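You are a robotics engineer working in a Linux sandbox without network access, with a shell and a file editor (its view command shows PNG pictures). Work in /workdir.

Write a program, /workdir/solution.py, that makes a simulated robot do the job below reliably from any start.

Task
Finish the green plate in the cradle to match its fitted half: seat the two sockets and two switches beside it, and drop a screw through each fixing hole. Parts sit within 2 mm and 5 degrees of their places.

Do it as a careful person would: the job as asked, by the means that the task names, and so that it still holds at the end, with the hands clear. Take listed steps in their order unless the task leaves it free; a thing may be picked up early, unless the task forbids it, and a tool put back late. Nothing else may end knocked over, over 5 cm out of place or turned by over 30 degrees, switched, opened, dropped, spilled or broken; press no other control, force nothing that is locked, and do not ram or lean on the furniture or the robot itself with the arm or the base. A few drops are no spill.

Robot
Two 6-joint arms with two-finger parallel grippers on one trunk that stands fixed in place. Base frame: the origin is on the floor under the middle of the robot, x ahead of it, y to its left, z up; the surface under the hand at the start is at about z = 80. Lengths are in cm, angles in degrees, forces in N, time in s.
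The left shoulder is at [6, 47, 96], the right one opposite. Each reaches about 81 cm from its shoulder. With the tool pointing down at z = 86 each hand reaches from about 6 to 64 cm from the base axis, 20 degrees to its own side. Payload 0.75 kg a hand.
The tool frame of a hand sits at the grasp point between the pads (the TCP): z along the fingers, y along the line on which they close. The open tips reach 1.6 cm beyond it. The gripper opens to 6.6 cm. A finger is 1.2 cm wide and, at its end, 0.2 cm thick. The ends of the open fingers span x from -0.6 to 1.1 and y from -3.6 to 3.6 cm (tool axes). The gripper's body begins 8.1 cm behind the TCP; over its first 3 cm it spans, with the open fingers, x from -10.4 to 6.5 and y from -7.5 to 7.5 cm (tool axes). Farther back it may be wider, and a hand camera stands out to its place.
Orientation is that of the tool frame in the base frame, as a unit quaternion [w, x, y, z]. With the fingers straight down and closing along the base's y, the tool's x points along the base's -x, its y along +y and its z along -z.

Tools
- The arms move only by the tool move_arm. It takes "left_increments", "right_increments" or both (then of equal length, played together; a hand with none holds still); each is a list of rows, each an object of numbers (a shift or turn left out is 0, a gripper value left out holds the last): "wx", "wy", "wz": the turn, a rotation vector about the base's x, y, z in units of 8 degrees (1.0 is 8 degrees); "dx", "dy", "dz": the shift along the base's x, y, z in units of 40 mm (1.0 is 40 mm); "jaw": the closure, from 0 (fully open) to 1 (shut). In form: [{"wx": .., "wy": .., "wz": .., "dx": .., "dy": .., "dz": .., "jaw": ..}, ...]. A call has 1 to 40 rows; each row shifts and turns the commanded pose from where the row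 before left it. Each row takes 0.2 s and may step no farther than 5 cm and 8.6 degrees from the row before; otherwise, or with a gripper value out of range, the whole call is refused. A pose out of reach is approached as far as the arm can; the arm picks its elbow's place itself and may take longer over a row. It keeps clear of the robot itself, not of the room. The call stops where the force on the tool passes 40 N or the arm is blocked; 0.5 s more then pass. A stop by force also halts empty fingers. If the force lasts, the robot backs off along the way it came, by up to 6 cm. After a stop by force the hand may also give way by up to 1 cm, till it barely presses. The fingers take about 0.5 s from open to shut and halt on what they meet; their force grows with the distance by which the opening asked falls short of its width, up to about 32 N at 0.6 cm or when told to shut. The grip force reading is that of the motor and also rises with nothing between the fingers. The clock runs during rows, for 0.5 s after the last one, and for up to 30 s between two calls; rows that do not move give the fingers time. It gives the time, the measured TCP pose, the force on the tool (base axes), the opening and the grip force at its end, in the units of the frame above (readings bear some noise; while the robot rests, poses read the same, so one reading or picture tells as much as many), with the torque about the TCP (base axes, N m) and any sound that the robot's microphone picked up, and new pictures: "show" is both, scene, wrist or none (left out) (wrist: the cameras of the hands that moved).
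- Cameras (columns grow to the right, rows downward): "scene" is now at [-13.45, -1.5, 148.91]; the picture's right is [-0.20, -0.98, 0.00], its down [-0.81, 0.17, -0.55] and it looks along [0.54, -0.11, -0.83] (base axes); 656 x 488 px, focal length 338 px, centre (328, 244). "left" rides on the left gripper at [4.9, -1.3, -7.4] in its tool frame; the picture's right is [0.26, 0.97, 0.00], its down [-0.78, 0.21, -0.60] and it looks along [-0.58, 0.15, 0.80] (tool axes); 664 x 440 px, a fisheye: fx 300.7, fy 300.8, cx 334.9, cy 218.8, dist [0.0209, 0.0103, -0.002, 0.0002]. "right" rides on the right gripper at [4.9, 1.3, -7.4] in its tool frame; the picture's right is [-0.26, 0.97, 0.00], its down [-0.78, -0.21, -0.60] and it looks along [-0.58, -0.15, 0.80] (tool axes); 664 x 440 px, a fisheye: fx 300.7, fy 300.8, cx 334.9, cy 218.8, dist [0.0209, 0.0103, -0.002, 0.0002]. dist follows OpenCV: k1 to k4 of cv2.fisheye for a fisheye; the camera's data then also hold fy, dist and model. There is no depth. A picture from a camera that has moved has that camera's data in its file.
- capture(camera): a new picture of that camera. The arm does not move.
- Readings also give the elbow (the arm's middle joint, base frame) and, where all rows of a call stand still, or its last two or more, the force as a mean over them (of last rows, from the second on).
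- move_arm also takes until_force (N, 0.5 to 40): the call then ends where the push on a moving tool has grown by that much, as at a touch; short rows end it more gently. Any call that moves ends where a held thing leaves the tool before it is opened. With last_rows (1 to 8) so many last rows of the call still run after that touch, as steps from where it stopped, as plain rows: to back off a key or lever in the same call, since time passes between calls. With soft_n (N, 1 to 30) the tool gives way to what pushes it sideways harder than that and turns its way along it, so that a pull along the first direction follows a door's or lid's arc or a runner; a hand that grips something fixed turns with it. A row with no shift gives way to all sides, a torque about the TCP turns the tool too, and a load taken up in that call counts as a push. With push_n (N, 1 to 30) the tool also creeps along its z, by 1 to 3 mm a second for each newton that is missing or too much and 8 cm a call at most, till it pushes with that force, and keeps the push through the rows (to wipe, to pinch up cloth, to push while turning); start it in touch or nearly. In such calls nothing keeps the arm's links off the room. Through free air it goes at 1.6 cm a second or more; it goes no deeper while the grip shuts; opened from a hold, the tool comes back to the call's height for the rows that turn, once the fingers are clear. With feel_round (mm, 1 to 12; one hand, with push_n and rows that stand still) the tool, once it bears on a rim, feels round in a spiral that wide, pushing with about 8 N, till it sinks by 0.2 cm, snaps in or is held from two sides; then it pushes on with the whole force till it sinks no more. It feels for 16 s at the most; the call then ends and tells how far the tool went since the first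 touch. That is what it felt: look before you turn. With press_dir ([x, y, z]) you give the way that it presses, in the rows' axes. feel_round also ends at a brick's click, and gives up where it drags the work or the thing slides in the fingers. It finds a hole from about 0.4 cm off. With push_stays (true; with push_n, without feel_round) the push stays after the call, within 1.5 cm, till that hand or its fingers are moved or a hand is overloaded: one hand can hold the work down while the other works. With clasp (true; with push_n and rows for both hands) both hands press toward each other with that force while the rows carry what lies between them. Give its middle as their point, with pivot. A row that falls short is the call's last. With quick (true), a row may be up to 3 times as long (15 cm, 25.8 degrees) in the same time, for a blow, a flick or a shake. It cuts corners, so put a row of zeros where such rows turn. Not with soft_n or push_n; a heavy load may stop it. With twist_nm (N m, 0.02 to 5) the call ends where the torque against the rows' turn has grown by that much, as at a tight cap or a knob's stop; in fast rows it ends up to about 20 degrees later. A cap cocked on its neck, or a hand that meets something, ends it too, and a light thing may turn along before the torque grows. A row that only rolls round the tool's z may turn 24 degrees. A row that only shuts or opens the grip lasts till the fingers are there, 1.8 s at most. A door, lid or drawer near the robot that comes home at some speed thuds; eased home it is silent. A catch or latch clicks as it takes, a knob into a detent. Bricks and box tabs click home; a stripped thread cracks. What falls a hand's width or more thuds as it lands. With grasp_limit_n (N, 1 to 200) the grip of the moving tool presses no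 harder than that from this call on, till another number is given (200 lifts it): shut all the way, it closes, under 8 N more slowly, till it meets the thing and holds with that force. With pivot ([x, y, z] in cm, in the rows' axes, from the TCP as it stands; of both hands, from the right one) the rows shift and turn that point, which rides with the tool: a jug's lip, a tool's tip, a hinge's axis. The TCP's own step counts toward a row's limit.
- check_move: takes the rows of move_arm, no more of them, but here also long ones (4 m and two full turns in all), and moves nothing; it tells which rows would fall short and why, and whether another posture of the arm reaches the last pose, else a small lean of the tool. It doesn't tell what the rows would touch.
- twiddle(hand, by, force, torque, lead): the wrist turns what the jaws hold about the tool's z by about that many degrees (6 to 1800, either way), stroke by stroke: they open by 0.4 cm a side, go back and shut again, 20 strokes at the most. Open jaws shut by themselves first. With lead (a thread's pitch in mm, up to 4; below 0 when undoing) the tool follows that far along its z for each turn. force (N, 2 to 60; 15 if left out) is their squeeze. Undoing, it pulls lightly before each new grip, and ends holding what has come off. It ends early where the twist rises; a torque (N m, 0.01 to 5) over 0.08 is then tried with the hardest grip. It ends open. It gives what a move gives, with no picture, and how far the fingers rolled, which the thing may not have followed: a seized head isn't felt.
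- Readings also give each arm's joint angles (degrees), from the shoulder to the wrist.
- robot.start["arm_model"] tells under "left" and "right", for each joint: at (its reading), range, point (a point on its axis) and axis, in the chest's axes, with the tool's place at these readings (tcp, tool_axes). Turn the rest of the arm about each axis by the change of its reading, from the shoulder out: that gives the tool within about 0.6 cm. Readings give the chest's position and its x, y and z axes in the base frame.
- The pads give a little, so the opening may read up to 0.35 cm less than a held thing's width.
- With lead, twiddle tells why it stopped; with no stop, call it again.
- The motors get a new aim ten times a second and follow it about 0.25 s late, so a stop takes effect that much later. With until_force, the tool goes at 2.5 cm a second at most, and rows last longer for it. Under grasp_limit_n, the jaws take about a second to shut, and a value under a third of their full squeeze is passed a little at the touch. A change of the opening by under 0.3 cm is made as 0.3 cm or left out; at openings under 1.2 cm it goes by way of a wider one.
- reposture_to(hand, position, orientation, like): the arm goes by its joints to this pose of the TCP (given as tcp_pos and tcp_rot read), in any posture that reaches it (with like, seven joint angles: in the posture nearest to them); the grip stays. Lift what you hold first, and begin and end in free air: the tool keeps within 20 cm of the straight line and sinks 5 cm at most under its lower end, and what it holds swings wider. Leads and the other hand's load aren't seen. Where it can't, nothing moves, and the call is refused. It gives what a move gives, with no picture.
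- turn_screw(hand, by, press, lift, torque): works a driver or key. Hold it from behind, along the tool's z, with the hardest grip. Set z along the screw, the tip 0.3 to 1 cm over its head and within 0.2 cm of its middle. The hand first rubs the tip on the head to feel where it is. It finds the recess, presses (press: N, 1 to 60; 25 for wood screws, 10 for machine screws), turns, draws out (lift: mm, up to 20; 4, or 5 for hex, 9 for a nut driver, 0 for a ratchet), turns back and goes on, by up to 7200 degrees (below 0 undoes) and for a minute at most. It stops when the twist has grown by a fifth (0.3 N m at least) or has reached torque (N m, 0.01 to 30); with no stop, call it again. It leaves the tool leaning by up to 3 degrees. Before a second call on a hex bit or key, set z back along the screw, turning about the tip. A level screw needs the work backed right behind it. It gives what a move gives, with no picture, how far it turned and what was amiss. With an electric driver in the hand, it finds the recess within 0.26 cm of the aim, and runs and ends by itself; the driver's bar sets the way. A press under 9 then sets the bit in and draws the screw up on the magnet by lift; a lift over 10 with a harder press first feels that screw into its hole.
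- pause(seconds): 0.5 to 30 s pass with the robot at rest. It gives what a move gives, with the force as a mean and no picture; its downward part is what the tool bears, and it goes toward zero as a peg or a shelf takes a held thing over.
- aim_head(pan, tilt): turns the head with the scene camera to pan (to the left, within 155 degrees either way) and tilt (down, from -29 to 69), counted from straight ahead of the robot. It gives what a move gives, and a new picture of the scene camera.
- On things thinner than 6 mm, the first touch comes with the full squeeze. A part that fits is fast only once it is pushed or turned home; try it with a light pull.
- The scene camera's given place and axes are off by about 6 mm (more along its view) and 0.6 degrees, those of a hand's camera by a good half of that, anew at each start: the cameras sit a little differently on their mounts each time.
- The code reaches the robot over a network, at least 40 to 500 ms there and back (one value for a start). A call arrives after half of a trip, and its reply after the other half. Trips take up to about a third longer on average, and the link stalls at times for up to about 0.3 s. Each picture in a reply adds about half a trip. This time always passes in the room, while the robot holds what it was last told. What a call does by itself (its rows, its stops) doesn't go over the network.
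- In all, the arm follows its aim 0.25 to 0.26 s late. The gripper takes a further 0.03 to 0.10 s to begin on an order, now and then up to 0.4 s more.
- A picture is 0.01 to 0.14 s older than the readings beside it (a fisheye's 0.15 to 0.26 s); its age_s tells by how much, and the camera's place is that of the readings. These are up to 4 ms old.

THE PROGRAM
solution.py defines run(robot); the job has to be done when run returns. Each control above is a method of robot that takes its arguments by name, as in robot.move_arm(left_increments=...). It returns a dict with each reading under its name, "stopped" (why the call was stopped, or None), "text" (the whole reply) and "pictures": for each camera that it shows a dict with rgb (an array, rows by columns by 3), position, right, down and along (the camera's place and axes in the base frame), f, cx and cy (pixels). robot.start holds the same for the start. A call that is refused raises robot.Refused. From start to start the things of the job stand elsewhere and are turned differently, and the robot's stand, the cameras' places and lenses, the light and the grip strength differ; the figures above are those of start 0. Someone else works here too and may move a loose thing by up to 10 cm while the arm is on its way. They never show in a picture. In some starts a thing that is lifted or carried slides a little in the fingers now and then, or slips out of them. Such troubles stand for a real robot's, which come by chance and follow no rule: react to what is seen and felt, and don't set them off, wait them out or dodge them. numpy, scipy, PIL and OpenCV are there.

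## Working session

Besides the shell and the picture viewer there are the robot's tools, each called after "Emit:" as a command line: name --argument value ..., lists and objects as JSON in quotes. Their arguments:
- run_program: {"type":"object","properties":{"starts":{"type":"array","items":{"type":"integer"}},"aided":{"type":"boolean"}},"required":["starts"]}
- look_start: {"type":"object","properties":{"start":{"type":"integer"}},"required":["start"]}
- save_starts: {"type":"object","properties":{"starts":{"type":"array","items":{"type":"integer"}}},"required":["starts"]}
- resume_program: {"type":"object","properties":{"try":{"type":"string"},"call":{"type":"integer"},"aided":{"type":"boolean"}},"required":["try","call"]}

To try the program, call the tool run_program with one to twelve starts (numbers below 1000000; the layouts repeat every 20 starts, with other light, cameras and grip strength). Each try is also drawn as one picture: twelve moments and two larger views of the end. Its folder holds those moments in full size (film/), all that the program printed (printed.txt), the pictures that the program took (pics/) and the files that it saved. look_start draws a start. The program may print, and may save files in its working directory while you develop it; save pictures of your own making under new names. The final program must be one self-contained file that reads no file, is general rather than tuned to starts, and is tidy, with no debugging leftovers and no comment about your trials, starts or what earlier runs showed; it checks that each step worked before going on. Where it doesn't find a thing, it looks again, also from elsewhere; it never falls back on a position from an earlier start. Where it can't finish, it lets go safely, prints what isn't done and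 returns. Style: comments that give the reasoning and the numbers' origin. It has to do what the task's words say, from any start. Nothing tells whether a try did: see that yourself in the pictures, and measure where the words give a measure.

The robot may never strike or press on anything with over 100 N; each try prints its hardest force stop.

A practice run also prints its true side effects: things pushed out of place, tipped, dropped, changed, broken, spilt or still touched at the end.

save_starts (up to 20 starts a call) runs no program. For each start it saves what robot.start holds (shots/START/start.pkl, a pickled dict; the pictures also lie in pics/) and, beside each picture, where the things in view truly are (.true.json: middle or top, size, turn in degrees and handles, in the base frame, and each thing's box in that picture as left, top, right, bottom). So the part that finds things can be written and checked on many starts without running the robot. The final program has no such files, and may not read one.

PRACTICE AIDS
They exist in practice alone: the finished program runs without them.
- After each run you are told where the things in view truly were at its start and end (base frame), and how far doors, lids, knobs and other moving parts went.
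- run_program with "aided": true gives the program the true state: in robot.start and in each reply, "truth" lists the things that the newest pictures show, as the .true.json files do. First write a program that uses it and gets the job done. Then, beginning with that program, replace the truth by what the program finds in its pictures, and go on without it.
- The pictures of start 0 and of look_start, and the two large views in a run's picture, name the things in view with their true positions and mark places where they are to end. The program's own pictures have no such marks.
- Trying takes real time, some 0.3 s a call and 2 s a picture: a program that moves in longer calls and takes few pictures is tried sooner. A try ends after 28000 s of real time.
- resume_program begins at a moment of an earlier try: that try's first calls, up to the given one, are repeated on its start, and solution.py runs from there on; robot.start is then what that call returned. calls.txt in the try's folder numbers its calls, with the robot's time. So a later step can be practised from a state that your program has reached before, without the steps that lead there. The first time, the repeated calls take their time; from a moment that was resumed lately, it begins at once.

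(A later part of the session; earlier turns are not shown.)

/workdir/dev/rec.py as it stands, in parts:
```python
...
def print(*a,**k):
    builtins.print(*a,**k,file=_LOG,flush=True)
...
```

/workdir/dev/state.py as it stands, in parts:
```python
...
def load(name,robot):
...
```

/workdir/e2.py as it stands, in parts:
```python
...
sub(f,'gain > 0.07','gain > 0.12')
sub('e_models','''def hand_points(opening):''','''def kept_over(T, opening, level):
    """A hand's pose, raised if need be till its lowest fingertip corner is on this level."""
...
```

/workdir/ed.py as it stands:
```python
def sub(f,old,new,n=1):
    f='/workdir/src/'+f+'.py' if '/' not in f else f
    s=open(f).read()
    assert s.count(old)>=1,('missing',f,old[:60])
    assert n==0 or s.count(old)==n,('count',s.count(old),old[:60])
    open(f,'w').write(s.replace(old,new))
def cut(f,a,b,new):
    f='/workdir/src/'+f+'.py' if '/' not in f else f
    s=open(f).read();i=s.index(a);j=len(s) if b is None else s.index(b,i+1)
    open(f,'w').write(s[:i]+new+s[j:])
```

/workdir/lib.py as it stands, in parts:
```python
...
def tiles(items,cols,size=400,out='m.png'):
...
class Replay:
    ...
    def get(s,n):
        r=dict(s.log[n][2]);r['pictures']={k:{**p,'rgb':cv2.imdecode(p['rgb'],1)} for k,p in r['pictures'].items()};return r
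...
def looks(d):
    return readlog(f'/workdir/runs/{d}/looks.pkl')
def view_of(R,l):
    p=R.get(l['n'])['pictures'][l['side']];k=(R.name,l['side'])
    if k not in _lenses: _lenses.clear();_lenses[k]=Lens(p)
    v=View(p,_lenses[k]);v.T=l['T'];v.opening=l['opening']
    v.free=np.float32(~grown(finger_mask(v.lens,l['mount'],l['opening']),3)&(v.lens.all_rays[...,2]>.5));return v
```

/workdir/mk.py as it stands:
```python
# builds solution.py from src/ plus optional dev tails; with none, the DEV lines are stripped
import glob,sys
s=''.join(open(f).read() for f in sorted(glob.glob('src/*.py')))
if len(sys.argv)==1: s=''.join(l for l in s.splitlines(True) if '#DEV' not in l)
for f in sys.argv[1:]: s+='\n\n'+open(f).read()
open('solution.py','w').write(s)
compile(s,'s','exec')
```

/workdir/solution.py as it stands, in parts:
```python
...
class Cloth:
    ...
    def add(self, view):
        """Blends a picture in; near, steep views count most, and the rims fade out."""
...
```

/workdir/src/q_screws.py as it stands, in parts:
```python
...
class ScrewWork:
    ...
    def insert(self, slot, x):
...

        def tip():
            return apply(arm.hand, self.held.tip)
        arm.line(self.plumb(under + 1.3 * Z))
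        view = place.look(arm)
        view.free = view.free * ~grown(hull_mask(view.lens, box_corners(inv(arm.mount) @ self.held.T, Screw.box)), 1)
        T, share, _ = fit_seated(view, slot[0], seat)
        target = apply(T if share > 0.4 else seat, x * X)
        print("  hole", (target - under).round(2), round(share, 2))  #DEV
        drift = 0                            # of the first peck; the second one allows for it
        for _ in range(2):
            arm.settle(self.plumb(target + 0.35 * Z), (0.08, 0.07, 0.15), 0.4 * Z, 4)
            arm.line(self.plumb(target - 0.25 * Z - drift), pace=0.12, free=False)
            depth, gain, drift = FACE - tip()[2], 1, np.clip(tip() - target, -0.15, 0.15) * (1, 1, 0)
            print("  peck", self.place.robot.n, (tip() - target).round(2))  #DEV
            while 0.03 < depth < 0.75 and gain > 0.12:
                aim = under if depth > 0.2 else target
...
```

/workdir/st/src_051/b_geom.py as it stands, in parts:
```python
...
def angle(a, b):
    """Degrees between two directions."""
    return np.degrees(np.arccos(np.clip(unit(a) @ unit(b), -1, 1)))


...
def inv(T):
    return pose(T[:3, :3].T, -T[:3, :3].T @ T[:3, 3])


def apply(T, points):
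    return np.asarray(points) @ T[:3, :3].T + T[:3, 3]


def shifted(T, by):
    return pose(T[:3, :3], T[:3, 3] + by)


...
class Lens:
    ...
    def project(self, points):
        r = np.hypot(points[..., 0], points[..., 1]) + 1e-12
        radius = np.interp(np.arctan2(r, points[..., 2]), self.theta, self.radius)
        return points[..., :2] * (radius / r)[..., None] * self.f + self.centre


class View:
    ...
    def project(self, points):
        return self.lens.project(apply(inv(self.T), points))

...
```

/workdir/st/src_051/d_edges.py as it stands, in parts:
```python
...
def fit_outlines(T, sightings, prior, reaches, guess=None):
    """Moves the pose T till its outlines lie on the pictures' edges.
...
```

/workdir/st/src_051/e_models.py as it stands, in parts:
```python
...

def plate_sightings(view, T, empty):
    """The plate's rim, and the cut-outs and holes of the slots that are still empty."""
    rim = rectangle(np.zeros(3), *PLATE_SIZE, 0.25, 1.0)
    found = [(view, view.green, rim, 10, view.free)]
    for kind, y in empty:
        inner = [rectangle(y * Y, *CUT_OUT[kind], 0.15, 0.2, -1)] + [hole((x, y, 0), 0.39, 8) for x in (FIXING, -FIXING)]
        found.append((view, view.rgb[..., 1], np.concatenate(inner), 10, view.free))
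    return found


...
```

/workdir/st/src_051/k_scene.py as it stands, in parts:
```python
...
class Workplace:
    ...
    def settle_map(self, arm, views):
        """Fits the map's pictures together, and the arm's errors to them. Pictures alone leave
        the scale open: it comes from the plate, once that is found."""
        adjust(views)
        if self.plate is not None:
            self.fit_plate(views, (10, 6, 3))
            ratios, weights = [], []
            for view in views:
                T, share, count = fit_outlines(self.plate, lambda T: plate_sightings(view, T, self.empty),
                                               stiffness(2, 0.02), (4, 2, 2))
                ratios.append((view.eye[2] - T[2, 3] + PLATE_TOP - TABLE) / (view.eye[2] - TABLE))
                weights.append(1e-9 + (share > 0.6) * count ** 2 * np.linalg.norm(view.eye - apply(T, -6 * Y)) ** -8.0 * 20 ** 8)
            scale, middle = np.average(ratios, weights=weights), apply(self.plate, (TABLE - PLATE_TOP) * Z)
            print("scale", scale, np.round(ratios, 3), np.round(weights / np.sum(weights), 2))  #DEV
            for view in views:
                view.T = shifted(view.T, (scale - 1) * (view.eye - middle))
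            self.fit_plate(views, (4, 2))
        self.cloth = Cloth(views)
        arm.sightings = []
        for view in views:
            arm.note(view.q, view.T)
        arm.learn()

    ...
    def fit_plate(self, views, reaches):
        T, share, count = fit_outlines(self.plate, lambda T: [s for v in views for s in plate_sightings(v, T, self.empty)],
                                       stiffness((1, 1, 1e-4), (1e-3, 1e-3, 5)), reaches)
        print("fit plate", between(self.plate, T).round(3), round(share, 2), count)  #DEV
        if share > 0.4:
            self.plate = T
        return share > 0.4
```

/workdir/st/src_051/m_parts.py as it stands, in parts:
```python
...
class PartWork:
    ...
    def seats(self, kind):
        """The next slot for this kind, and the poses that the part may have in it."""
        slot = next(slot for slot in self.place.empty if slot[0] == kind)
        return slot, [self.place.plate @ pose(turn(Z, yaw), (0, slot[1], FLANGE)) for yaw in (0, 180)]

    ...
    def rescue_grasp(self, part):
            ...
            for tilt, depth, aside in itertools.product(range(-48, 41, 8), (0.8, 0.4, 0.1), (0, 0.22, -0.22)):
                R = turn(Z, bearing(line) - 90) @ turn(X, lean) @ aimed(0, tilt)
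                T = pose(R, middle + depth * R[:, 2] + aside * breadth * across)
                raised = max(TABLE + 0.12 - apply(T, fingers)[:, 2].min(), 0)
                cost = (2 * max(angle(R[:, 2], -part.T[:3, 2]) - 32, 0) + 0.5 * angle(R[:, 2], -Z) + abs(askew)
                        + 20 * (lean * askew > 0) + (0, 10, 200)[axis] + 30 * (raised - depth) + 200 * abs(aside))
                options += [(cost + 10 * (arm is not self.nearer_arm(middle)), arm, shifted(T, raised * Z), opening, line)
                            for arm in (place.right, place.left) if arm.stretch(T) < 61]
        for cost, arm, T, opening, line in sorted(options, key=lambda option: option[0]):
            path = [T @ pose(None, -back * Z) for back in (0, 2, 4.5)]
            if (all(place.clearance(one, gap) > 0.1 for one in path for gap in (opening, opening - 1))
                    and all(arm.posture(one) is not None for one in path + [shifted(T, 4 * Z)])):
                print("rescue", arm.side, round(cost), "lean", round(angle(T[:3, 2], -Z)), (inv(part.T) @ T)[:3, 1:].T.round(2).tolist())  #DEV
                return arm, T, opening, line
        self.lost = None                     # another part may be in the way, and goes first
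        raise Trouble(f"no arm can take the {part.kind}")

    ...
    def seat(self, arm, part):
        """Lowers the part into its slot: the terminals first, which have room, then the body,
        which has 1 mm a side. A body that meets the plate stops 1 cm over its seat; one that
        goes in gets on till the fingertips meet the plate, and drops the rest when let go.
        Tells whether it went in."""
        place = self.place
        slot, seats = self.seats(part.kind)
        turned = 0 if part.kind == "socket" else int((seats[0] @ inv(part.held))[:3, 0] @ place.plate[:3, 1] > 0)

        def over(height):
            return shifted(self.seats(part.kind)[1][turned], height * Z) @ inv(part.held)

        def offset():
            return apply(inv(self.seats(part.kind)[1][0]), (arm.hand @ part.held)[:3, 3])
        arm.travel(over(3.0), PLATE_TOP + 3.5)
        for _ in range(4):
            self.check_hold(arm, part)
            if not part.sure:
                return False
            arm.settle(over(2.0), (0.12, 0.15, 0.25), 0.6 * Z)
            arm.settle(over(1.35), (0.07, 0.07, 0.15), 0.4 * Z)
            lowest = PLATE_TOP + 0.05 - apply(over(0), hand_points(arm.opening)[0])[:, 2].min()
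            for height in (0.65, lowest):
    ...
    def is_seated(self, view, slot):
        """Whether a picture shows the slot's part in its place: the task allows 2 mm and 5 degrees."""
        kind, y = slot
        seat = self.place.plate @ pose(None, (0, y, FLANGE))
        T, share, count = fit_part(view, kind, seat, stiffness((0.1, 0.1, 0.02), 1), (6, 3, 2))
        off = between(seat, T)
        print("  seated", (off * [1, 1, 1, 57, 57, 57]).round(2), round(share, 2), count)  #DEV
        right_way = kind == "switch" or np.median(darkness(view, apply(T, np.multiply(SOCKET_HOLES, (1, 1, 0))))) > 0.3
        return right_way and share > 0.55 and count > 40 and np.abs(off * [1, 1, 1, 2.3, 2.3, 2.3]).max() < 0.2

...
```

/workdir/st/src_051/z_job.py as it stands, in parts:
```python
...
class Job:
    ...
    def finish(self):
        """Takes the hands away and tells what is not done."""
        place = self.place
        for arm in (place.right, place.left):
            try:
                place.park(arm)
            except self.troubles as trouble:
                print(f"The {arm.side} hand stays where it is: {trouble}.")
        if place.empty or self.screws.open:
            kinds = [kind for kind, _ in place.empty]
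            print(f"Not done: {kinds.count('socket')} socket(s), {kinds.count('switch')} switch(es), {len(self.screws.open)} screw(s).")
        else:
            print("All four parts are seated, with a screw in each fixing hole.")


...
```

```bash
cd /workdir && cat > lint.py <<'EOF'
import ast,sys,builtins,re
src=open('solution.py').read(); t=ast.parse(src)
glob={n.id for s in t.body if isinstance(s,ast.Assign) for n in ast.walk(s) if isinstance(n,ast.Name) and isinstance(n.ctx,ast.Store)}
glob|={s.name for s in t.body if isinstance(s,(ast.FunctionDef,ast.ClassDef))}
for s in t.body:
    if isinstance(s,(ast.Import,ast.ImportFrom)): glob|={a.asname or a.name for a in s.names}
def funcs(node):
    for s in node.body:
        if isinstance(s,ast.FunctionDef): yield s
        elif isinstance(s,ast.ClassDef): yield from funcs(s)
for f in funcs(t):
    st={n.id for n in ast.walk(f) if isinstance(n,ast.Name) and isinstance(n.ctx,ast.Store)}
    args={n.arg for n in ast.walk(f) if isinstance(n,ast.arg)}
    st|={n.name for n in ast.walk(f) if isinstance(n,(ast.FunctionDef,ast.ExceptHandler)) and n is not f and n.name}
    ld={n.id for n in ast.walk(f) if isinstance(n,ast.Name) and isinstance(n.ctx,ast.Load)}
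    u=(st|args)-ld-{'_','self'}
    if u: print('unused',f.name,f.lineno,u)
    d=ld-st-args-glob-set(dir(builtins))
    if d: print('undefined',f.name,f.lineno,d)
for name in glob|{f.name for f in funcs(t)}:
    if len(re.findall(r'\b'+name+r'\b',src))<2: print('unused global',name)
attrs={}
for n in ast.walk(t):
    if isinstance(n,ast.Attribute): attrs.setdefault(n.attr,set()).add(type(n.ctx).__name__)
print('attrs only stored',[a for a,c in attrs.items() if c=={'Store'}])
print('long',[(i+1,len(l)) for i,l in enumerate(src.splitlines()) if len(l)>132])
EOF
python3 lint.py; cat dev/t_full.py; cat dev/rec.py
```

```text
unused plate_sightings 634 {'T'}
unused fit_plate 1336 {'count'}
unused seat 1785 {'slot'}
attrs only stored []
long [(2514, 136)]
def checkpoint(job):
    global J;J=job
    R=J.place.robot
    print('=====',R.n,len(J.place.empty),len(J.screws.open))
    if CKPT and type(R).__name__=='Replay' and R.n in CKPT: dump((J.place,J),f'/workdir/st/{R.name}_{R.n}.pkl')
CKPT=globals().get('CKPT',())
def verdict(J):
    R=J.place.robot;W=J.place
    W.overview(apply(W.plate,-10*Y));T=list(R.truth)
    W.right.set_jaw(6.6);W.right.travel(W.lookout(W.right,apply(W.plate,-7*Y),15),W.HIGH);W.picture(W.right);T+=R.truth
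    W.right.travel(W.lookout(W.right,apply(W.plate,(2,-2,0)),15),W.HIGH);W.picture(W.right);T+=R.truth
    pl=[t for t in T if t['name']=='half-fitted plate'][0];P=inv(pose(turn(Z,pl['yaw']+90),[*pl['centre'][:2],PLATE_TOP]))
    bad=[]
    for kind,y in SLOTS:
        ok=[t for t in T if kind in t['name'] and np.abs(apply(P,t['centre'])-(0,y,-.55 if kind=='socket' else -.37)).max()<.21 and t['tilt']<4 and abs((t['yaw']-pl['yaw']+90)%(360 if kind=='socket' else 180)-90)<5]
        if not ok: bad.append((kind,y))
        for x in (FIXING,-FIXING):
            s=[apply(P,t['centre'])[2].round(2) for t in T if t['name']=='fixing screw' and np.abs(apply(P,t['centre'])[:2]-(x,y)).max()<.3]
            print('screw',kind,y,x,s)
            if not s or s[0]>-.1: bad.append((x,y,s[:1]))
    say('VERDICT','OK' if not bad else (len(bad),bad[:2]))
def main(robot):
    globals().get('_run',run)(robot)
    if robot.truth: verdict(J)
_look=Workplace.look;_LK=open('looks.pkl','wb')
def _logged(self,arm):
    v=_look(self,arm)
    pickle.dump(dict(n=self.robot.n,side=arm.side,T=v.T,opening=v.opening,mount=arm.mount,plate=self.plate,block=self.block,located=v.located,open=list(J.screws.open),empty=list(self.empty),holds=arm.holds is not None),_LK);_LK.flush()
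    return v
Workplace.look=_logged
import pickle, time, traceback
np.set_printoptions(precision=3,suppress=True,linewidth=200)
class Recorder:
    def __init__(s,robot):
        s.r=robot;s.start=robot.start;s.Refused=robot.Refused;s.f=open('rec.pkl','wb');s.put('start',{},robot.start);s.truth=robot.start.get('truth',[]);s.n=0
    def put(s,name,kw,r):
        r=dict(r);r['pictures']={k:{**p,'rgb':cv2.imencode('.png',np.asarray(p['rgb'],np.uint8),[cv2.IMWRITE_PNG_COMPRESSION,1])[1]} for k,p in r.get('pictures',{}).items()}
        if s.f.tell()>3e7: s.f=open(f'rec_{s.n:04d}.pkl','wb')
        pickle.dump((name,kw,r),s.f);s.f.flush()
    def __getattr__(s,name):
        def f(**kw):
            r=getattr(s.r,name)(**kw);s.n+=1;s.put(name,kw,r);s.truth=r.get('truth',[]);return r
        return f
_run=run
def run(robot):
    if type(robot).__name__=='Replay': return main(robot)
    R=Recorder(robot);t=time.process_time()
    try: main(R)
    except Exception: traceback.print_exc()
    finally:
        import resource
        print('cpu',round(time.process_time()-t),'MB',resource.getrusage(0).ru_maxrss>>10)
import builtins
_LOG=open('log.txt','w')
def print(*a,**k):
    builtins.print(*a,**k,file=_LOG,flush=True)
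say=builtins.print
```

```bash
cd /workdir && python3 - <<'EOF'
from ed import *
sub('e_models','def plate_sightings(view, T, empty):','def plate_sightings(view, empty):')
sub('k_scene','plate_sightings(view, T, self.empty)','plate_sightings(view, self.empty)')
sub('k_scene','T, share, count = fit_outlines(self.plate, lambda T: [s for v in views for s in plate_sightings(v, T, self.empty)],\n                                       stiffness','T, share, _ = fit_outlines(self.plate, lambda T: [s for view in views for s in plate_sightings(view, self.empty)],\n                                   stiffness')
sub('k_scene','round(share, 2), count)  #DEV','round(share, 2))  #DEV')
sub('m_parts','''        slot, seats = self.seats(part.kind)
        turned = 0 if part.kind == "socket" else int((seats[0] @ inv(part.held))[:3, 0] @ place.plate[:3, 1] > 0)

        def over(height):
            return shifted(self.seats(part.kind)[1][turned], height * Z) @ inv(part.held)

        def offset():
            return apply(inv(self.seats(part.kind)[1][0]), (arm.hand @ part.held)[:3, 3])
''','''        seat, turned = self.seats(part.kind)[1]
        if part.kind == "switch" and (seat @ inv(part.held))[:3, 0] @ place.plate[:3, 1] > 0:
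            seat = turned

        def over(height):
            return shifted(seat, height * Z) @ inv(part.held)

        def offset():
            return apply(inv(seat), (arm.hand @ part.held)[:3, 3])
''')
sub('m_parts','for cost, arm, T, opening, line in sorted','for _, arm, T, opening, line in sorted')
sub('m_parts','arm.side, round(cost), "lean"','arm.side, "lean"')
sub('z_job','''            print(f"Not done: {kinds.count('socket')} socket(s), {kinds.count('switch')} switch(es), {len(self.screws.open)} screw(s).")''','''            print(f"Not done: {kinds.count('socket')} socket(s), {kinds.count('switch')} switch(es), "
                  f"{len(self.screws.open)} screw(s).")''')
EOF
grep -n "offset()" src/m_parts.py; python3 mk.py && python3 lint.py; grep -n "switch" shots/200/pics/*scene*.true.json | head -3; python3 - <<'EOF'
import json,glob
f=glob.glob('/workdir/shots/200/pics/*scene*.true.json') or glob.glob('/workdir/shots/*/pics/*scene*.true.json')
print(f[:1])
if f:
    d=json.load(open(f[0]))
    for t in (d if isinstance(d,list) else d.get('things',d)): print(t)
EOF
```

```text
307:        def offset():
319:                print("  down", offset().round(2), round(lowest, 2))  #DEV
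320:                if offset()[2] > 0.9:
322:            if offset()[2] < 0.7:
325:            arm.line(shifted(arm.hand, (2.8 - offset()[2]) * Z), pace=0.5, free=False)
attrs only stored []
long []
1:{"time_s": 0.0, "things": [{"name": "six amp socket", "centre": [53.3, -0.4, 81.0], "size": [4.5, 5.6, 2.1], "yaw": 172.0, "tilt": 0, "foot_top_z": [80.0, 82.1], "box": [251, 147, 272, 163]}, {"name": "fixing screw", "centre": [23.8, -28.4, 80.9], "size": [0.6, 0.6, 1.8], "yaw": 98.0, "tilt": 0, "foot_top_z": [80.0, 81.8]}, {"name": "fixing screw", "centre": [22.2, -32.7, 80.9], "size": [0.6, 0.6, 1.8], "yaw": -166.0, "tilt": 0, "foot_top_z": [80.0, 81.8]}, {"name": "piano switch", "centre": [37.0, 12.4, 81.2], "size": [2.2, 5.6, 2.4], "yaw": -2.0, "tilt": 0, "foot_top_z": [80.0, 82.4], "box": [209, 206, 233, 218]}, {"name": "fixing screw", "centre": [27.6, -41.4, 80.9], "size": [0.6, 0.6, 1.8], "yaw": -108.0, "tilt": 0, "foot_top_z": [80.0, 81.8]}, {"name": "fixing screw", "centre": [30.4, -47.7, 80.9], "size": [0.6, 0.6, 1.8], "yaw": -25.0, "tilt": 0, "foot_top_z": [80.0, 81.8]}, {"name": "piano switch", "centre": [51.3, 19.0, 81.2], "size": [2.2, 5.6, 2.4], "yaw": -112.0, "tilt": 0, "foot_top_z": [80.0, 82.4], "box": [183, 165, 198, 183]}, {"name": "fixing screw", "centre": [36.3, -32.3, 81.7], "size": [0.6, 0.6, 1.8], "yaw": -90.0, "tilt": 0, "foot_top_z": [80.8, 82.6]}, {"name": "fixing screw", "centre": [36.2, -28.8, 80.9], "size": [0.6, 0.6, 1.8], "yaw": -12.0, "tilt": 0, "foot_top_z": [80.0, 81.8]}, {"name": "six amp socket", "centre": [27.0, 9.4, 81.0], "size": [4.5, 5.6, 2.1], "yaw": -108.0, "tilt": 0, "foot_top_z": [80.0, 82.1], "box": [226, 232, 250, 255]}, {"name": "fixing screw", "centre": [36.3, -37.9, 81.7], "size": [0.6, 0.6, 1.8], "yaw": -90.0, "tilt": 0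, "foot_top_z": [80.8, 82.6]}, {"name": "fixing screw", "centre": [36.3, -40.7, 81.7], "size": [0.6, 0.6, 1.8], "yaw": -90.0, "tilt": 0, "foot_top_z": [80.8, 82.6]}, {"name": "half-fitted plate", "centre": [37.8, -10.0, 82.4], "size": [30.3, 7.8, 2.4], "yaw": -90.0, "tilt": 0, "foot_top_z": [81.3, 83.6], "box": [247, 167, 369, 213]}, {"name": "cover plate", "centre": [56.8, -28.4, 80.1], "size": [16.4, 7.8, 0.3], "yaw": 164.0, "tilt": 0, "foot_top_z": [80.0, 80.3], "box": [342, 113, 369, 154]}]}
['/workdir/shots/200/pics/000_scene.true.json']
{'name': 'six amp socket', 'centre': [53.3, -0.4, 81.0], 'size': [4.5, 5.6, 2.1], 'yaw': 172.0, 'tilt': 0, 'foot_top_z': [80.0, 82.1], 'box': [251, 147, 272, 163]}
{'name': 'fixing screw', 'centre': [23.8, -28.4, 80.9], 'size': [0.6, 0.6, 1.8], 'yaw': 98.0, 'tilt': 0, 'foot_top_z': [80.0, 81.8]}
{'name': 'fixing screw', 'centre': [22.2, -32.7, 80.9], 'size': [0.6, 0.6, 1.8], 'yaw': -166.0, 'tilt': 0, 'foot_top_z': [80.0, 81.8]}
{'name': 'piano switch', 'centre': [37.0, 12.4, 81.2], 'size': [2.2, 5.6, 2.4], 'yaw': -2.0, 'tilt': 0, 'foot_top_z': [80.0, 82.4], 'box': [209, 206, 233, 218]}
{'name': 'fixing screw', 'centre': [27.6, -41.4, 80.9], 'size': [0.6, 0.6, 1.8], 'yaw': -108.0, 'tilt': 0, 'foot_top_z': [80.0, 81.8]}
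{'name': 'fixing screw', 'centre': [30.4, -47.7, 80.9], 'size': [0.6, 0.6, 1.8], 'yaw': -25.0, 'tilt': 0, 'foot_top_z': [80.0, 81.8]}
{'name': 'piano switch', 'centre': [51.3, 19.0, 81.2], 'size': [2.2, 5.6, 2.4], 'yaw': -112.0, 'tilt': 0, 'foot_top_z': [80.0, 82.4], 'box': [183, 165, 198, 183]}
{'name': 'fixing screw', 'centre': [36.3, -32.3, 81.7], 'size': [0.6, 0.6, 1.8], 'yaw': -90.0, 'tilt': 0, 'foot_top_z': [80.8, 82.6]}
{'name': 'fixing screw', 'centre': [36.2, -28.8, 80.9], 'size': [0.6, 0.6, 1.8], 'yaw': -12.0, 'tilt': 0, 'foot_top_z': [80.0, 81.8]}
{'name': 'six amp socket', 'centre': [27.0, 9.4, 81.0], 'size': [4.5, 5.6, 2.1], 'yaw': -108.0, 'tilt': 0, 'foot_top_z': [80.0, 82.1], 'box': [226, 232, 250, 255]}
{'name': 'fixing screw', 'centre': [36.3, -37.9, 81.7], 'size': [0.6, 0.6, 1.8], 'yaw': -90.0, 'tilt': 0, 'foot_top_z': [80.8, 82.6]}
{'name': 'fixing screw', 'centre': [36.3, -40.7, 81.7], 'size': [0.6, 0.6, 1.8], 'yaw': -90.0, 'tilt': 0, 'foot_top_z': [80.8, 82.6]}
{'name': 'half-fitted plate', 'centre': [37.8, -10.0, 82.4], 'size': [30.3, 7.8, 2.4], 'yaw': -90.0, 'tilt': 0, 'foot_top_z': [81.3, 83.6], 'box': [247, 167, 369, 213]}
{'name': 'cover plate', 'centre': [56.8, -28.4, 80.1], 'size': [16.4, 7.8, 0.3], 'yaw': 164.0, 'tilt': 0, 'foot_top_z': [80.0, 80.3], 'box': [342, 113, 369, 154]}
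```

```bash
cd /workdir && ls runs | tail -20; ls runs/052*/ | head -40; cat vp.py
```

```text
047_start161
047_start163
047_start164
047_start167
047_start169
047_start171
047_start174
047_start178
048_start163
049_start163
050_start167
051_start169
052_start180
052_start182
052_start183
052_start185
052_start186
052_start188
052_start192
052_start193
runs/052_start180/:
calls.txt
film
film.png
log.txt
looks.pkl
pics
printed.txt
rec.pkl
rec_0199.pkl
solution.py

runs/052_start182/:
calls.txt
film
film.png
log.txt
looks.pkl
pics
printed.txt
rec.pkl
rec_0204.pkl
rec_0461.pkl
solution.py

runs/052_start183/:
calls.txt
film
film.png
log.txt
looks.pkl
pics
printed.txt
rec.pkl
rec_0200.pkl
solution.py

runs/052_start185/:
calls.txt
film
# vp.py run n[:u,v,r] ... : shows pictures of calls
exec(open('lib.py').read())
I=[]
for a in sys.argv[1:]:
    if 'start' in a: R=Replay(a);continue
    n,*w=a.split(':');r=R.get(int(n));p=list(r['pictures'].values())[0]['rgb']
    u,v,rad=map(int,w[0].split(',')) if w else (332,220,260)
    I.append((p,(u,v),rad,n))
    print(n,[(t['name'][-6:],t['centre'],t['tilt']) for t in r.get('truth',[]) if t['name'] in('piano switch','six amp socket','fixing screw') and t['tilt']>3])
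tiles(I,min(len(I),3),480)
```

```bash
cd /workdir && ls runs/052_start180/pics | tail -6; ls runs/052_start180/film; python3 - <<'EOF'
exec(open('lib.py').read())
R=Replay('052_start180')
import re
n=len(open('runs/052_start180/calls.txt').read().strip().splitlines())
print(n)
for k in range(n+1,n-8,-1):
    try: r=R.get(k)
    except Exception as e: continue
    if r.get('truth'):
        print(k,[(t['name'],t['centre'],t['yaw'],t['tilt']) for t in r['truth'] if 'switch' in t['name'] or 'plate' in t['name']])
EOF
```

```text
477_scene.json
477_scene.png
479_right.json
479_right.png
481_right.json
481_right.png
00_0s.png
01_32s.png
02_96s.png
03_124s.png
04_171s.png
05_241s.png
06_316s.png
07_426s.png
08_596s.png
09_704s.png
10_824s.png
11_915s.png
436
436 [('piano switch', [37.8, -15.9, 82.5], -90.0, 0), ('piano switch', [37.9, -18.2, 82.5], -90.0, 0), ('half-fitted plate', [37.8, -10.0, 82.4], -90.0, 0), ('cover plate', [56.8, -28.4, 80.1], 164.0, 0)]
435 [('piano switch', [37.8, -15.9, 82.5], -90.0, 0), ('piano switch', [37.9, -18.2, 82.5], -90.0, 0), ('half-fitted plate', [37.8, -10.0, 82.4], -90.0, 0), ('cover plate', [56.8, -28.4, 80.1], 164.0, 0)]
434 [('piano switch', [37.8, -15.9, 82.5], -90.0, 0), ('piano switch', [37.9, -18.2, 82.5], -90.0, 0), ('half-fitted plate', [37.8, -10.0, 82.4], -90.0, 0), ('cover plate', [56.8, -28.4, 80.1], 164.0, 0), ('cover plate', [73.5, -33.2, 84.7], -127.0, 0)]
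433 [('piano switch', [37.8, -15.9, 82.5], -90.0, 0), ('piano switch', [37.9, -18.2, 82.5], -90.0, 0), ('half-fitted plate', [37.8, -10.0, 82.4], -90.0, 0), ('cover plate', [56.8, -28.4, 80.1], 164.0, 0), ('cover plate', [73.5, -33.2, 84.7], -127.0, 0)]
432 [('piano switch', [37.8, -15.9, 82.5], -90.0, 0), ('piano switch', [37.9, -18.2, 82.5], -90.0, 0), ('cover plate', [56.8, -28.4, 80.1], 164.0, 0)]
431 [('piano switch', [37.8, -15.9, 82.5], -90.0, 0), ('piano switch', [37.9, -18.2, 82.5], -90.0, 0), ('cover plate', [56.8, -28.4, 80.1], 164.0, 0)]
430 [('piano switch', [37.8, -15.9, 82.5], -90.0, 0), ('piano switch', [37.9, -18.2, 82.5], -90.0, 0), ('half-fitted plate', [37.8, -10.0, 82.4], -90.0, 0), ('cover plate', [56.8, -28.4, 80.1], 164.0, 0), ('cover plate', [73.5, -33.2, 84.7], -127.0, 0)]
429 [('piano switch', [37.8, -15.9, 82.5], -90.0, 0), ('piano switch', [37.9, -18.2, 82.5], -90.0, 0), ('half-fitted plate', [37.8, -10.0, 82.4], -90.0, 0), ('cover plate', [56.8, -28.4, 80.1], 164.0, 0), ('cover plate', [73.5, -33.2, 84.7], -127.0, 0)]
```

```bash
cd /workdir && python3 - <<'EOF'
import cv2
a=cv2.imread('runs/052_start180/pics/481_right.png')
cv2.imwrite('m.png',cv2.resize(a,None,fx=2,fy=2,interpolation=cv2.INTER_CUBIC))
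EOF
```

```text
(no output)
```

View /workdir/m.png

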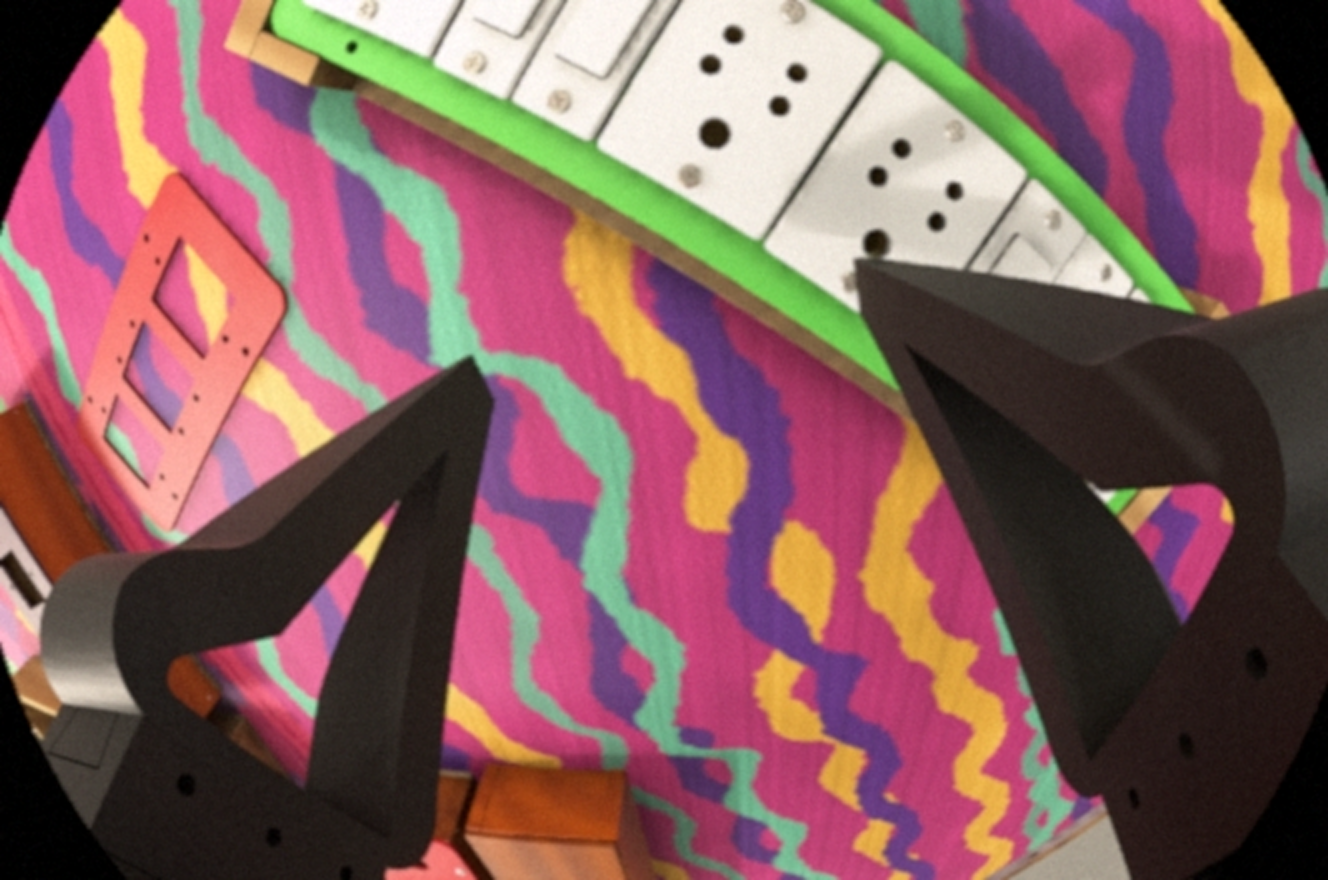

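```bash
cd /workdir && cat lib.py; grep -n "examined" runs/04[789]*163/log.txt | head
```

```text
import glob,pickle,time,sys,os
for _f in sorted(glob.glob('/workdir/src/*.py')): exec(compile(open(_f).read(),_f,'exec'))
np.set_printoptions(precision=3,suppress=True,linewidth=200)
def save(n,im): cv2.imwrite(n,np.clip(im,0,255).astype(np.uint8)[...,::-1] if im.ndim==3 else np.clip(im,0,255).astype(np.uint8))
def d6(d): return np.r_[d[:3],np.degrees(d[3:])].round(2)
def ortho(v,x0,x1,y0,y1,z,c):
    g=np.dstack(np.meshgrid(np.arange(y0,y1,c),np.arange(x0,x1,c)))
    return sample(v.rgb,v.project(np.dstack([g[...,1],g[...,0],np.full(g.shape[:2],z)])))
def cal(n=47):
    L=pickle.load(open('runs/006_start0/log.pkl','rb'))[:n]
    lens={s:Lens([d for d in L if d['side']==s][0]['pictures'][s]) for s in ('left','right')}
    V=[]
    for d,T in zip(L,pickle.load(open('cal/T.pkl','rb'))):
        v=View(d['pictures'][d['side']],lens[d['side']]);v.T=T;v.d=d;v.pattern,v.is_cloth=cloth_pattern(v);V.append(v)
    return V
def grid(im,x0,y0,c,step=1):
    im=np.ascontiguousarray(im)
    for k in range(-100,100,step):
        u=int(round((k-y0)/c));v=int(round((k-x0)/c))
        if 0<=u<im.shape[1]: im[:8,u]=0;cv2.putText(im,str(k),(u+2,18),0,.35,(0,0,0))
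        if 0<=v<im.shape[0]: im[v,:8]=0;cv2.putText(im,str(k),(9,v+4),0,.35,(0,0,0))
    return im
def tiles(items,cols,size=400,out='m.png'):
    T=[]
    for it in items:
        im,(u,v),r=it[:3]
        M=np.array([[2*r/size,0,u-r+r/size],[0,2*r/size,v-r+r/size]])
        t=cv2.warpAffine(np.asarray(im,np.float32),M,(size,size),flags=cv2.INTER_CUBIC|cv2.WARP_INVERSE_MAP)
        if t.ndim==2: t=np.dstack([t]*3)
        t=np.ascontiguousarray(np.clip(t,0,255).astype(np.uint8))
        if len(it)>3: cv2.putText(t,str(it[3]),(3,14),0,.5,(0,0,0),3);cv2.putText(t,str(it[3]),(3,14),0,.5,(255,255,0))
        for pts,col in zip(it[4:],[(255,0,0),(0,0,255),(0,255,255)]):
            for p in np.reshape(pts,(-1,2)):
                q=(p-[u-r,v-r])*size/(2*r)-.5
                if np.abs(q).max()<5000: cv2.circle(t,(int(q[0]*16),int(q[1]*16)),20,col,-1,cv2.LINE_AA,4)
        T.append(t)
    while len(T)%cols: T.append(T[0]*0)
    save(out,np.vstack([np.hstack(T[i:i+cols]) for i in range(0,len(T),cols)]))
from scipy.optimize import least_squares
def fitpar(model,x,views,reaches=(5,3,2,2),f=.4):
    """model(x,view)-> list of (image,world outline,contrast,free)"""
    x=np.array(x,float)
    for r in reaches:
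        M=[[find_edges(v,im,o,r,c,fr) for im,o,c,fr in model(x,v)] for v in views]
        def res(x):
            return np.concatenate([((m[0]-v.project(o[:,0]))*m[1]).sum(1)[m[3]] for v,Ms in zip(views,M) for m,(im,o,c,fr) in zip(Ms,model(x,v))])
        s=least_squares(res,x,loss='cauchy',f_scale=f,max_nfev=10);x=s.x
    print('n',len(s.fun),'med',np.median(np.abs(s.fun)))
    return x
def tool(d,s):
    q=d[s+'_tcp_rot'];return pose(Rotation.from_quat([*q[1:],q[0]]).as_matrix(),d[s+'_tcp_pos'])
def readlog(f):
    f=open(f,'rb');L=[]
    try:
        while 1: L.append(pickle.load(f))
    except Exception: pass
    return L[0] if isinstance(L[0],list) else L
class Done(BaseException): pass
class Replay:
    replaying=True
    class Refused(Exception): pass
    def __init__(s,d):
        s.log=[e for f in sorted(glob.glob(sorted(glob.glob(f'/workdir/runs/{d}*/'))[0]+'rec*.pkl')) for e in readlog(f)];s.name=d;s.n=0;s.start=s.get(0);s.truth=s.start.get('truth',[])
    def get(s,n):
        r=dict(s.log[n][2]);r['pictures']={k:{**p,'rgb':cv2.imdecode(p['rgb'],1)} for k,p in r['pictures'].items()};return r
    def __getattr__(s,name):
        def f(**kw):
            s.n+=1
            if s.n>=len(s.log) or s.log[s.n][0]!=name: raise Done(f'{s.n} {name}')
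            r=s.get(s.n);s.truth=r.get('truth',[]);return r
        return f
import io,contextlib
def truths(R,name,upto=None):
    T=[]
    for n,k,r in R.log[:upto]:
        for t in r.get('truth',[]):
            if t['name']==name and all(np.linalg.norm(np.subtract(t['centre'],u['centre']))>.4 for u in T): T.append(t)
    return T
def quiet(): return contextlib.redirect_stdout(io.StringIO())
def sight_tile(view,T,S,label,r=120,c=None):
    good,bad=[],[]
    for v,im,o,con,fr in S:
        o=placed(T,o);uv,ac,seen,found=find_edges(v,im,o,2,con,fr);p=v.project(o[:,0]);ok=found&(np.linalg.norm(uv-p,axis=1)<1)
        good+=list(p[ok]);bad+=list(p[seen&~ok])
    return (view.rgb,view.project(T[None,:3,3])[0] if c is None else c,r,label,bad,good)
def play(d,tail,hook=None):
    R=Replay(d);g=globals();g['R']=R;exec(open(tail).read(),g)
    try:
        with open('/tmp/log.txt','w') as f,contextlib.redirect_stdout(f): main(R)
    except (Done,Trouble) as e: print('end',repr(e))
say=lambda *a:print(*a,file=sys.stderr)
def surveyed(d):
    global R,J,W
    R=Replay(d);J=Job(R);W=J.place
    with quiet(): V=W.survey();J.screws.spot(V)
    return V
_lenses={}
def looks(d):
    return readlog(f'/workdir/runs/{d}/looks.pkl')
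def view_of(R,l):
    p=R.get(l['n'])['pictures'][l['side']];k=(R.name,l['side'])
    if k not in _lenses: _lenses.clear();_lenses[k]=Lens(p)
    v=View(p,_lenses[k]);v.T=l['T'];v.opening=l['opening']
    v.free=np.float32(~grown(finger_mask(v.lens,l['mount'],l['opening']),3)&(v.lens.all_rays[...,2]>.5));return v
runs/047_start163/log.txt:152:examined 175 switch [47.89 -5.45 80.99] 74 0.89
runs/047_start163/log.txt:161:examined 185 switch [47.92 -5.45 80.99] 75 0.9
runs/047_start163/log.txt:170:examined 195 switch [47.88 -5.43 80.99] 75 0.9
runs/047_start163/log.txt:179:examined 205 switch [47.9  -5.46 81.01] 74 0.9
runs/047_start163/log.txt:188:examined 215 switch [47.92 -5.46 81.01] 74 0.9
runs/047_start163/log.txt:197:examined 225 switch [47.92 -5.45 80.99] 75 0.9
runs/047_start163/log.txt:206:examined 235 switch [47.9  -5.46 80.98] 74 0.9
runs/047_start163/log.txt:215:examined 245 switch [47.91 -5.45 81.  ] 74 0.9
runs/047_start163/log.txt:224:examined 255 switch [47.88 -5.44 80.98] 75 0.9
runs/049_start163/log.txt:11:examined 12 switch [47.9  -5.47 80.97] 74 0.89
```

```bash
cd /workdir && python3 - <<'EOF'
exec(open('lib.py').read())
C=[]
for d in sorted(glob.glob('runs/052*'))+['runs/049_start163']:
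    d=d[5:]
    for l in looks(d):
        if l['plate'] is None or l['empty']: continue
        for y in (-5.85,-8.11,5.85):
            p=apply(l['plate'],(0,y,.7)); e=apply(inv(l['plate']),l['T'][:3,3])-(0,y,.7)
            c=apply(inv(l['T']),p)
            if angle(c,Z)>42 or c[1]/c[2]>-.05 or c[1]/c[2]<-.7: continue
            C.append((abs(e[1])/np.linalg.norm(e)**2,d,l['n'],y,l))
C.sort(key=lambda c:-c[0])
I=[];seen=set()
for s,d,n,y,l in C:
    if (d,y>0) in seen or sum(1 for a in seen if a[1]==(y>0))>=(6 if y<0 else 3): continue
    seen.add((d,y>0))
    R=Replay(d);v=view_of(R,l)
    yw=[t['yaw'] for t in R.get(n)['truth'] if t['name']=='piano switch']
    im=(v.rgb-110)*1.8
    I.append((im,v.project(apply(l['plate'],(0,y,.7))),75,f'{d[-3:]} {n} {y} {yw}'))
tiles(I,3,440)
EOF
```

```text
(no output)
```

View /workdir/m.png

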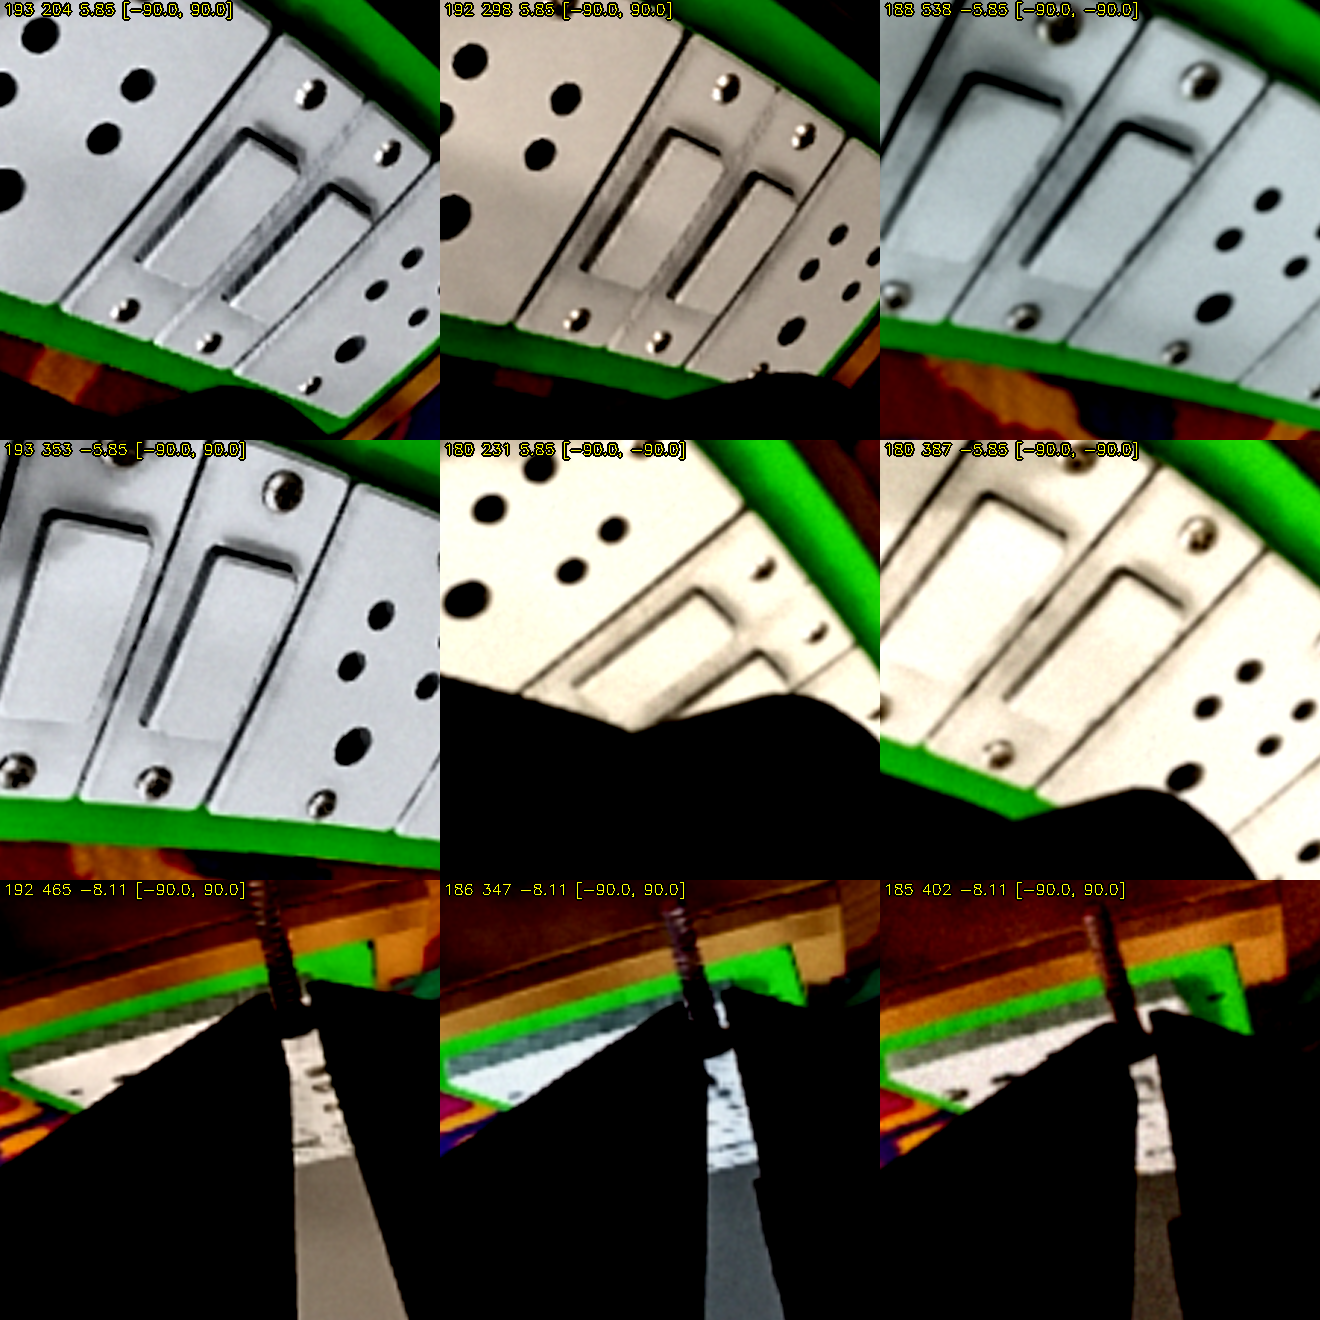

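```bash
cd /workdir && python3 mk.py dev/rec.py dev/t_full.py && rm -f runs/04[0-6]*/rec*.pkl; df -h . | tail -1; cp -r src st/src_052
```

```text
/dev/vda        252G  6.5G   75G   8% /
```

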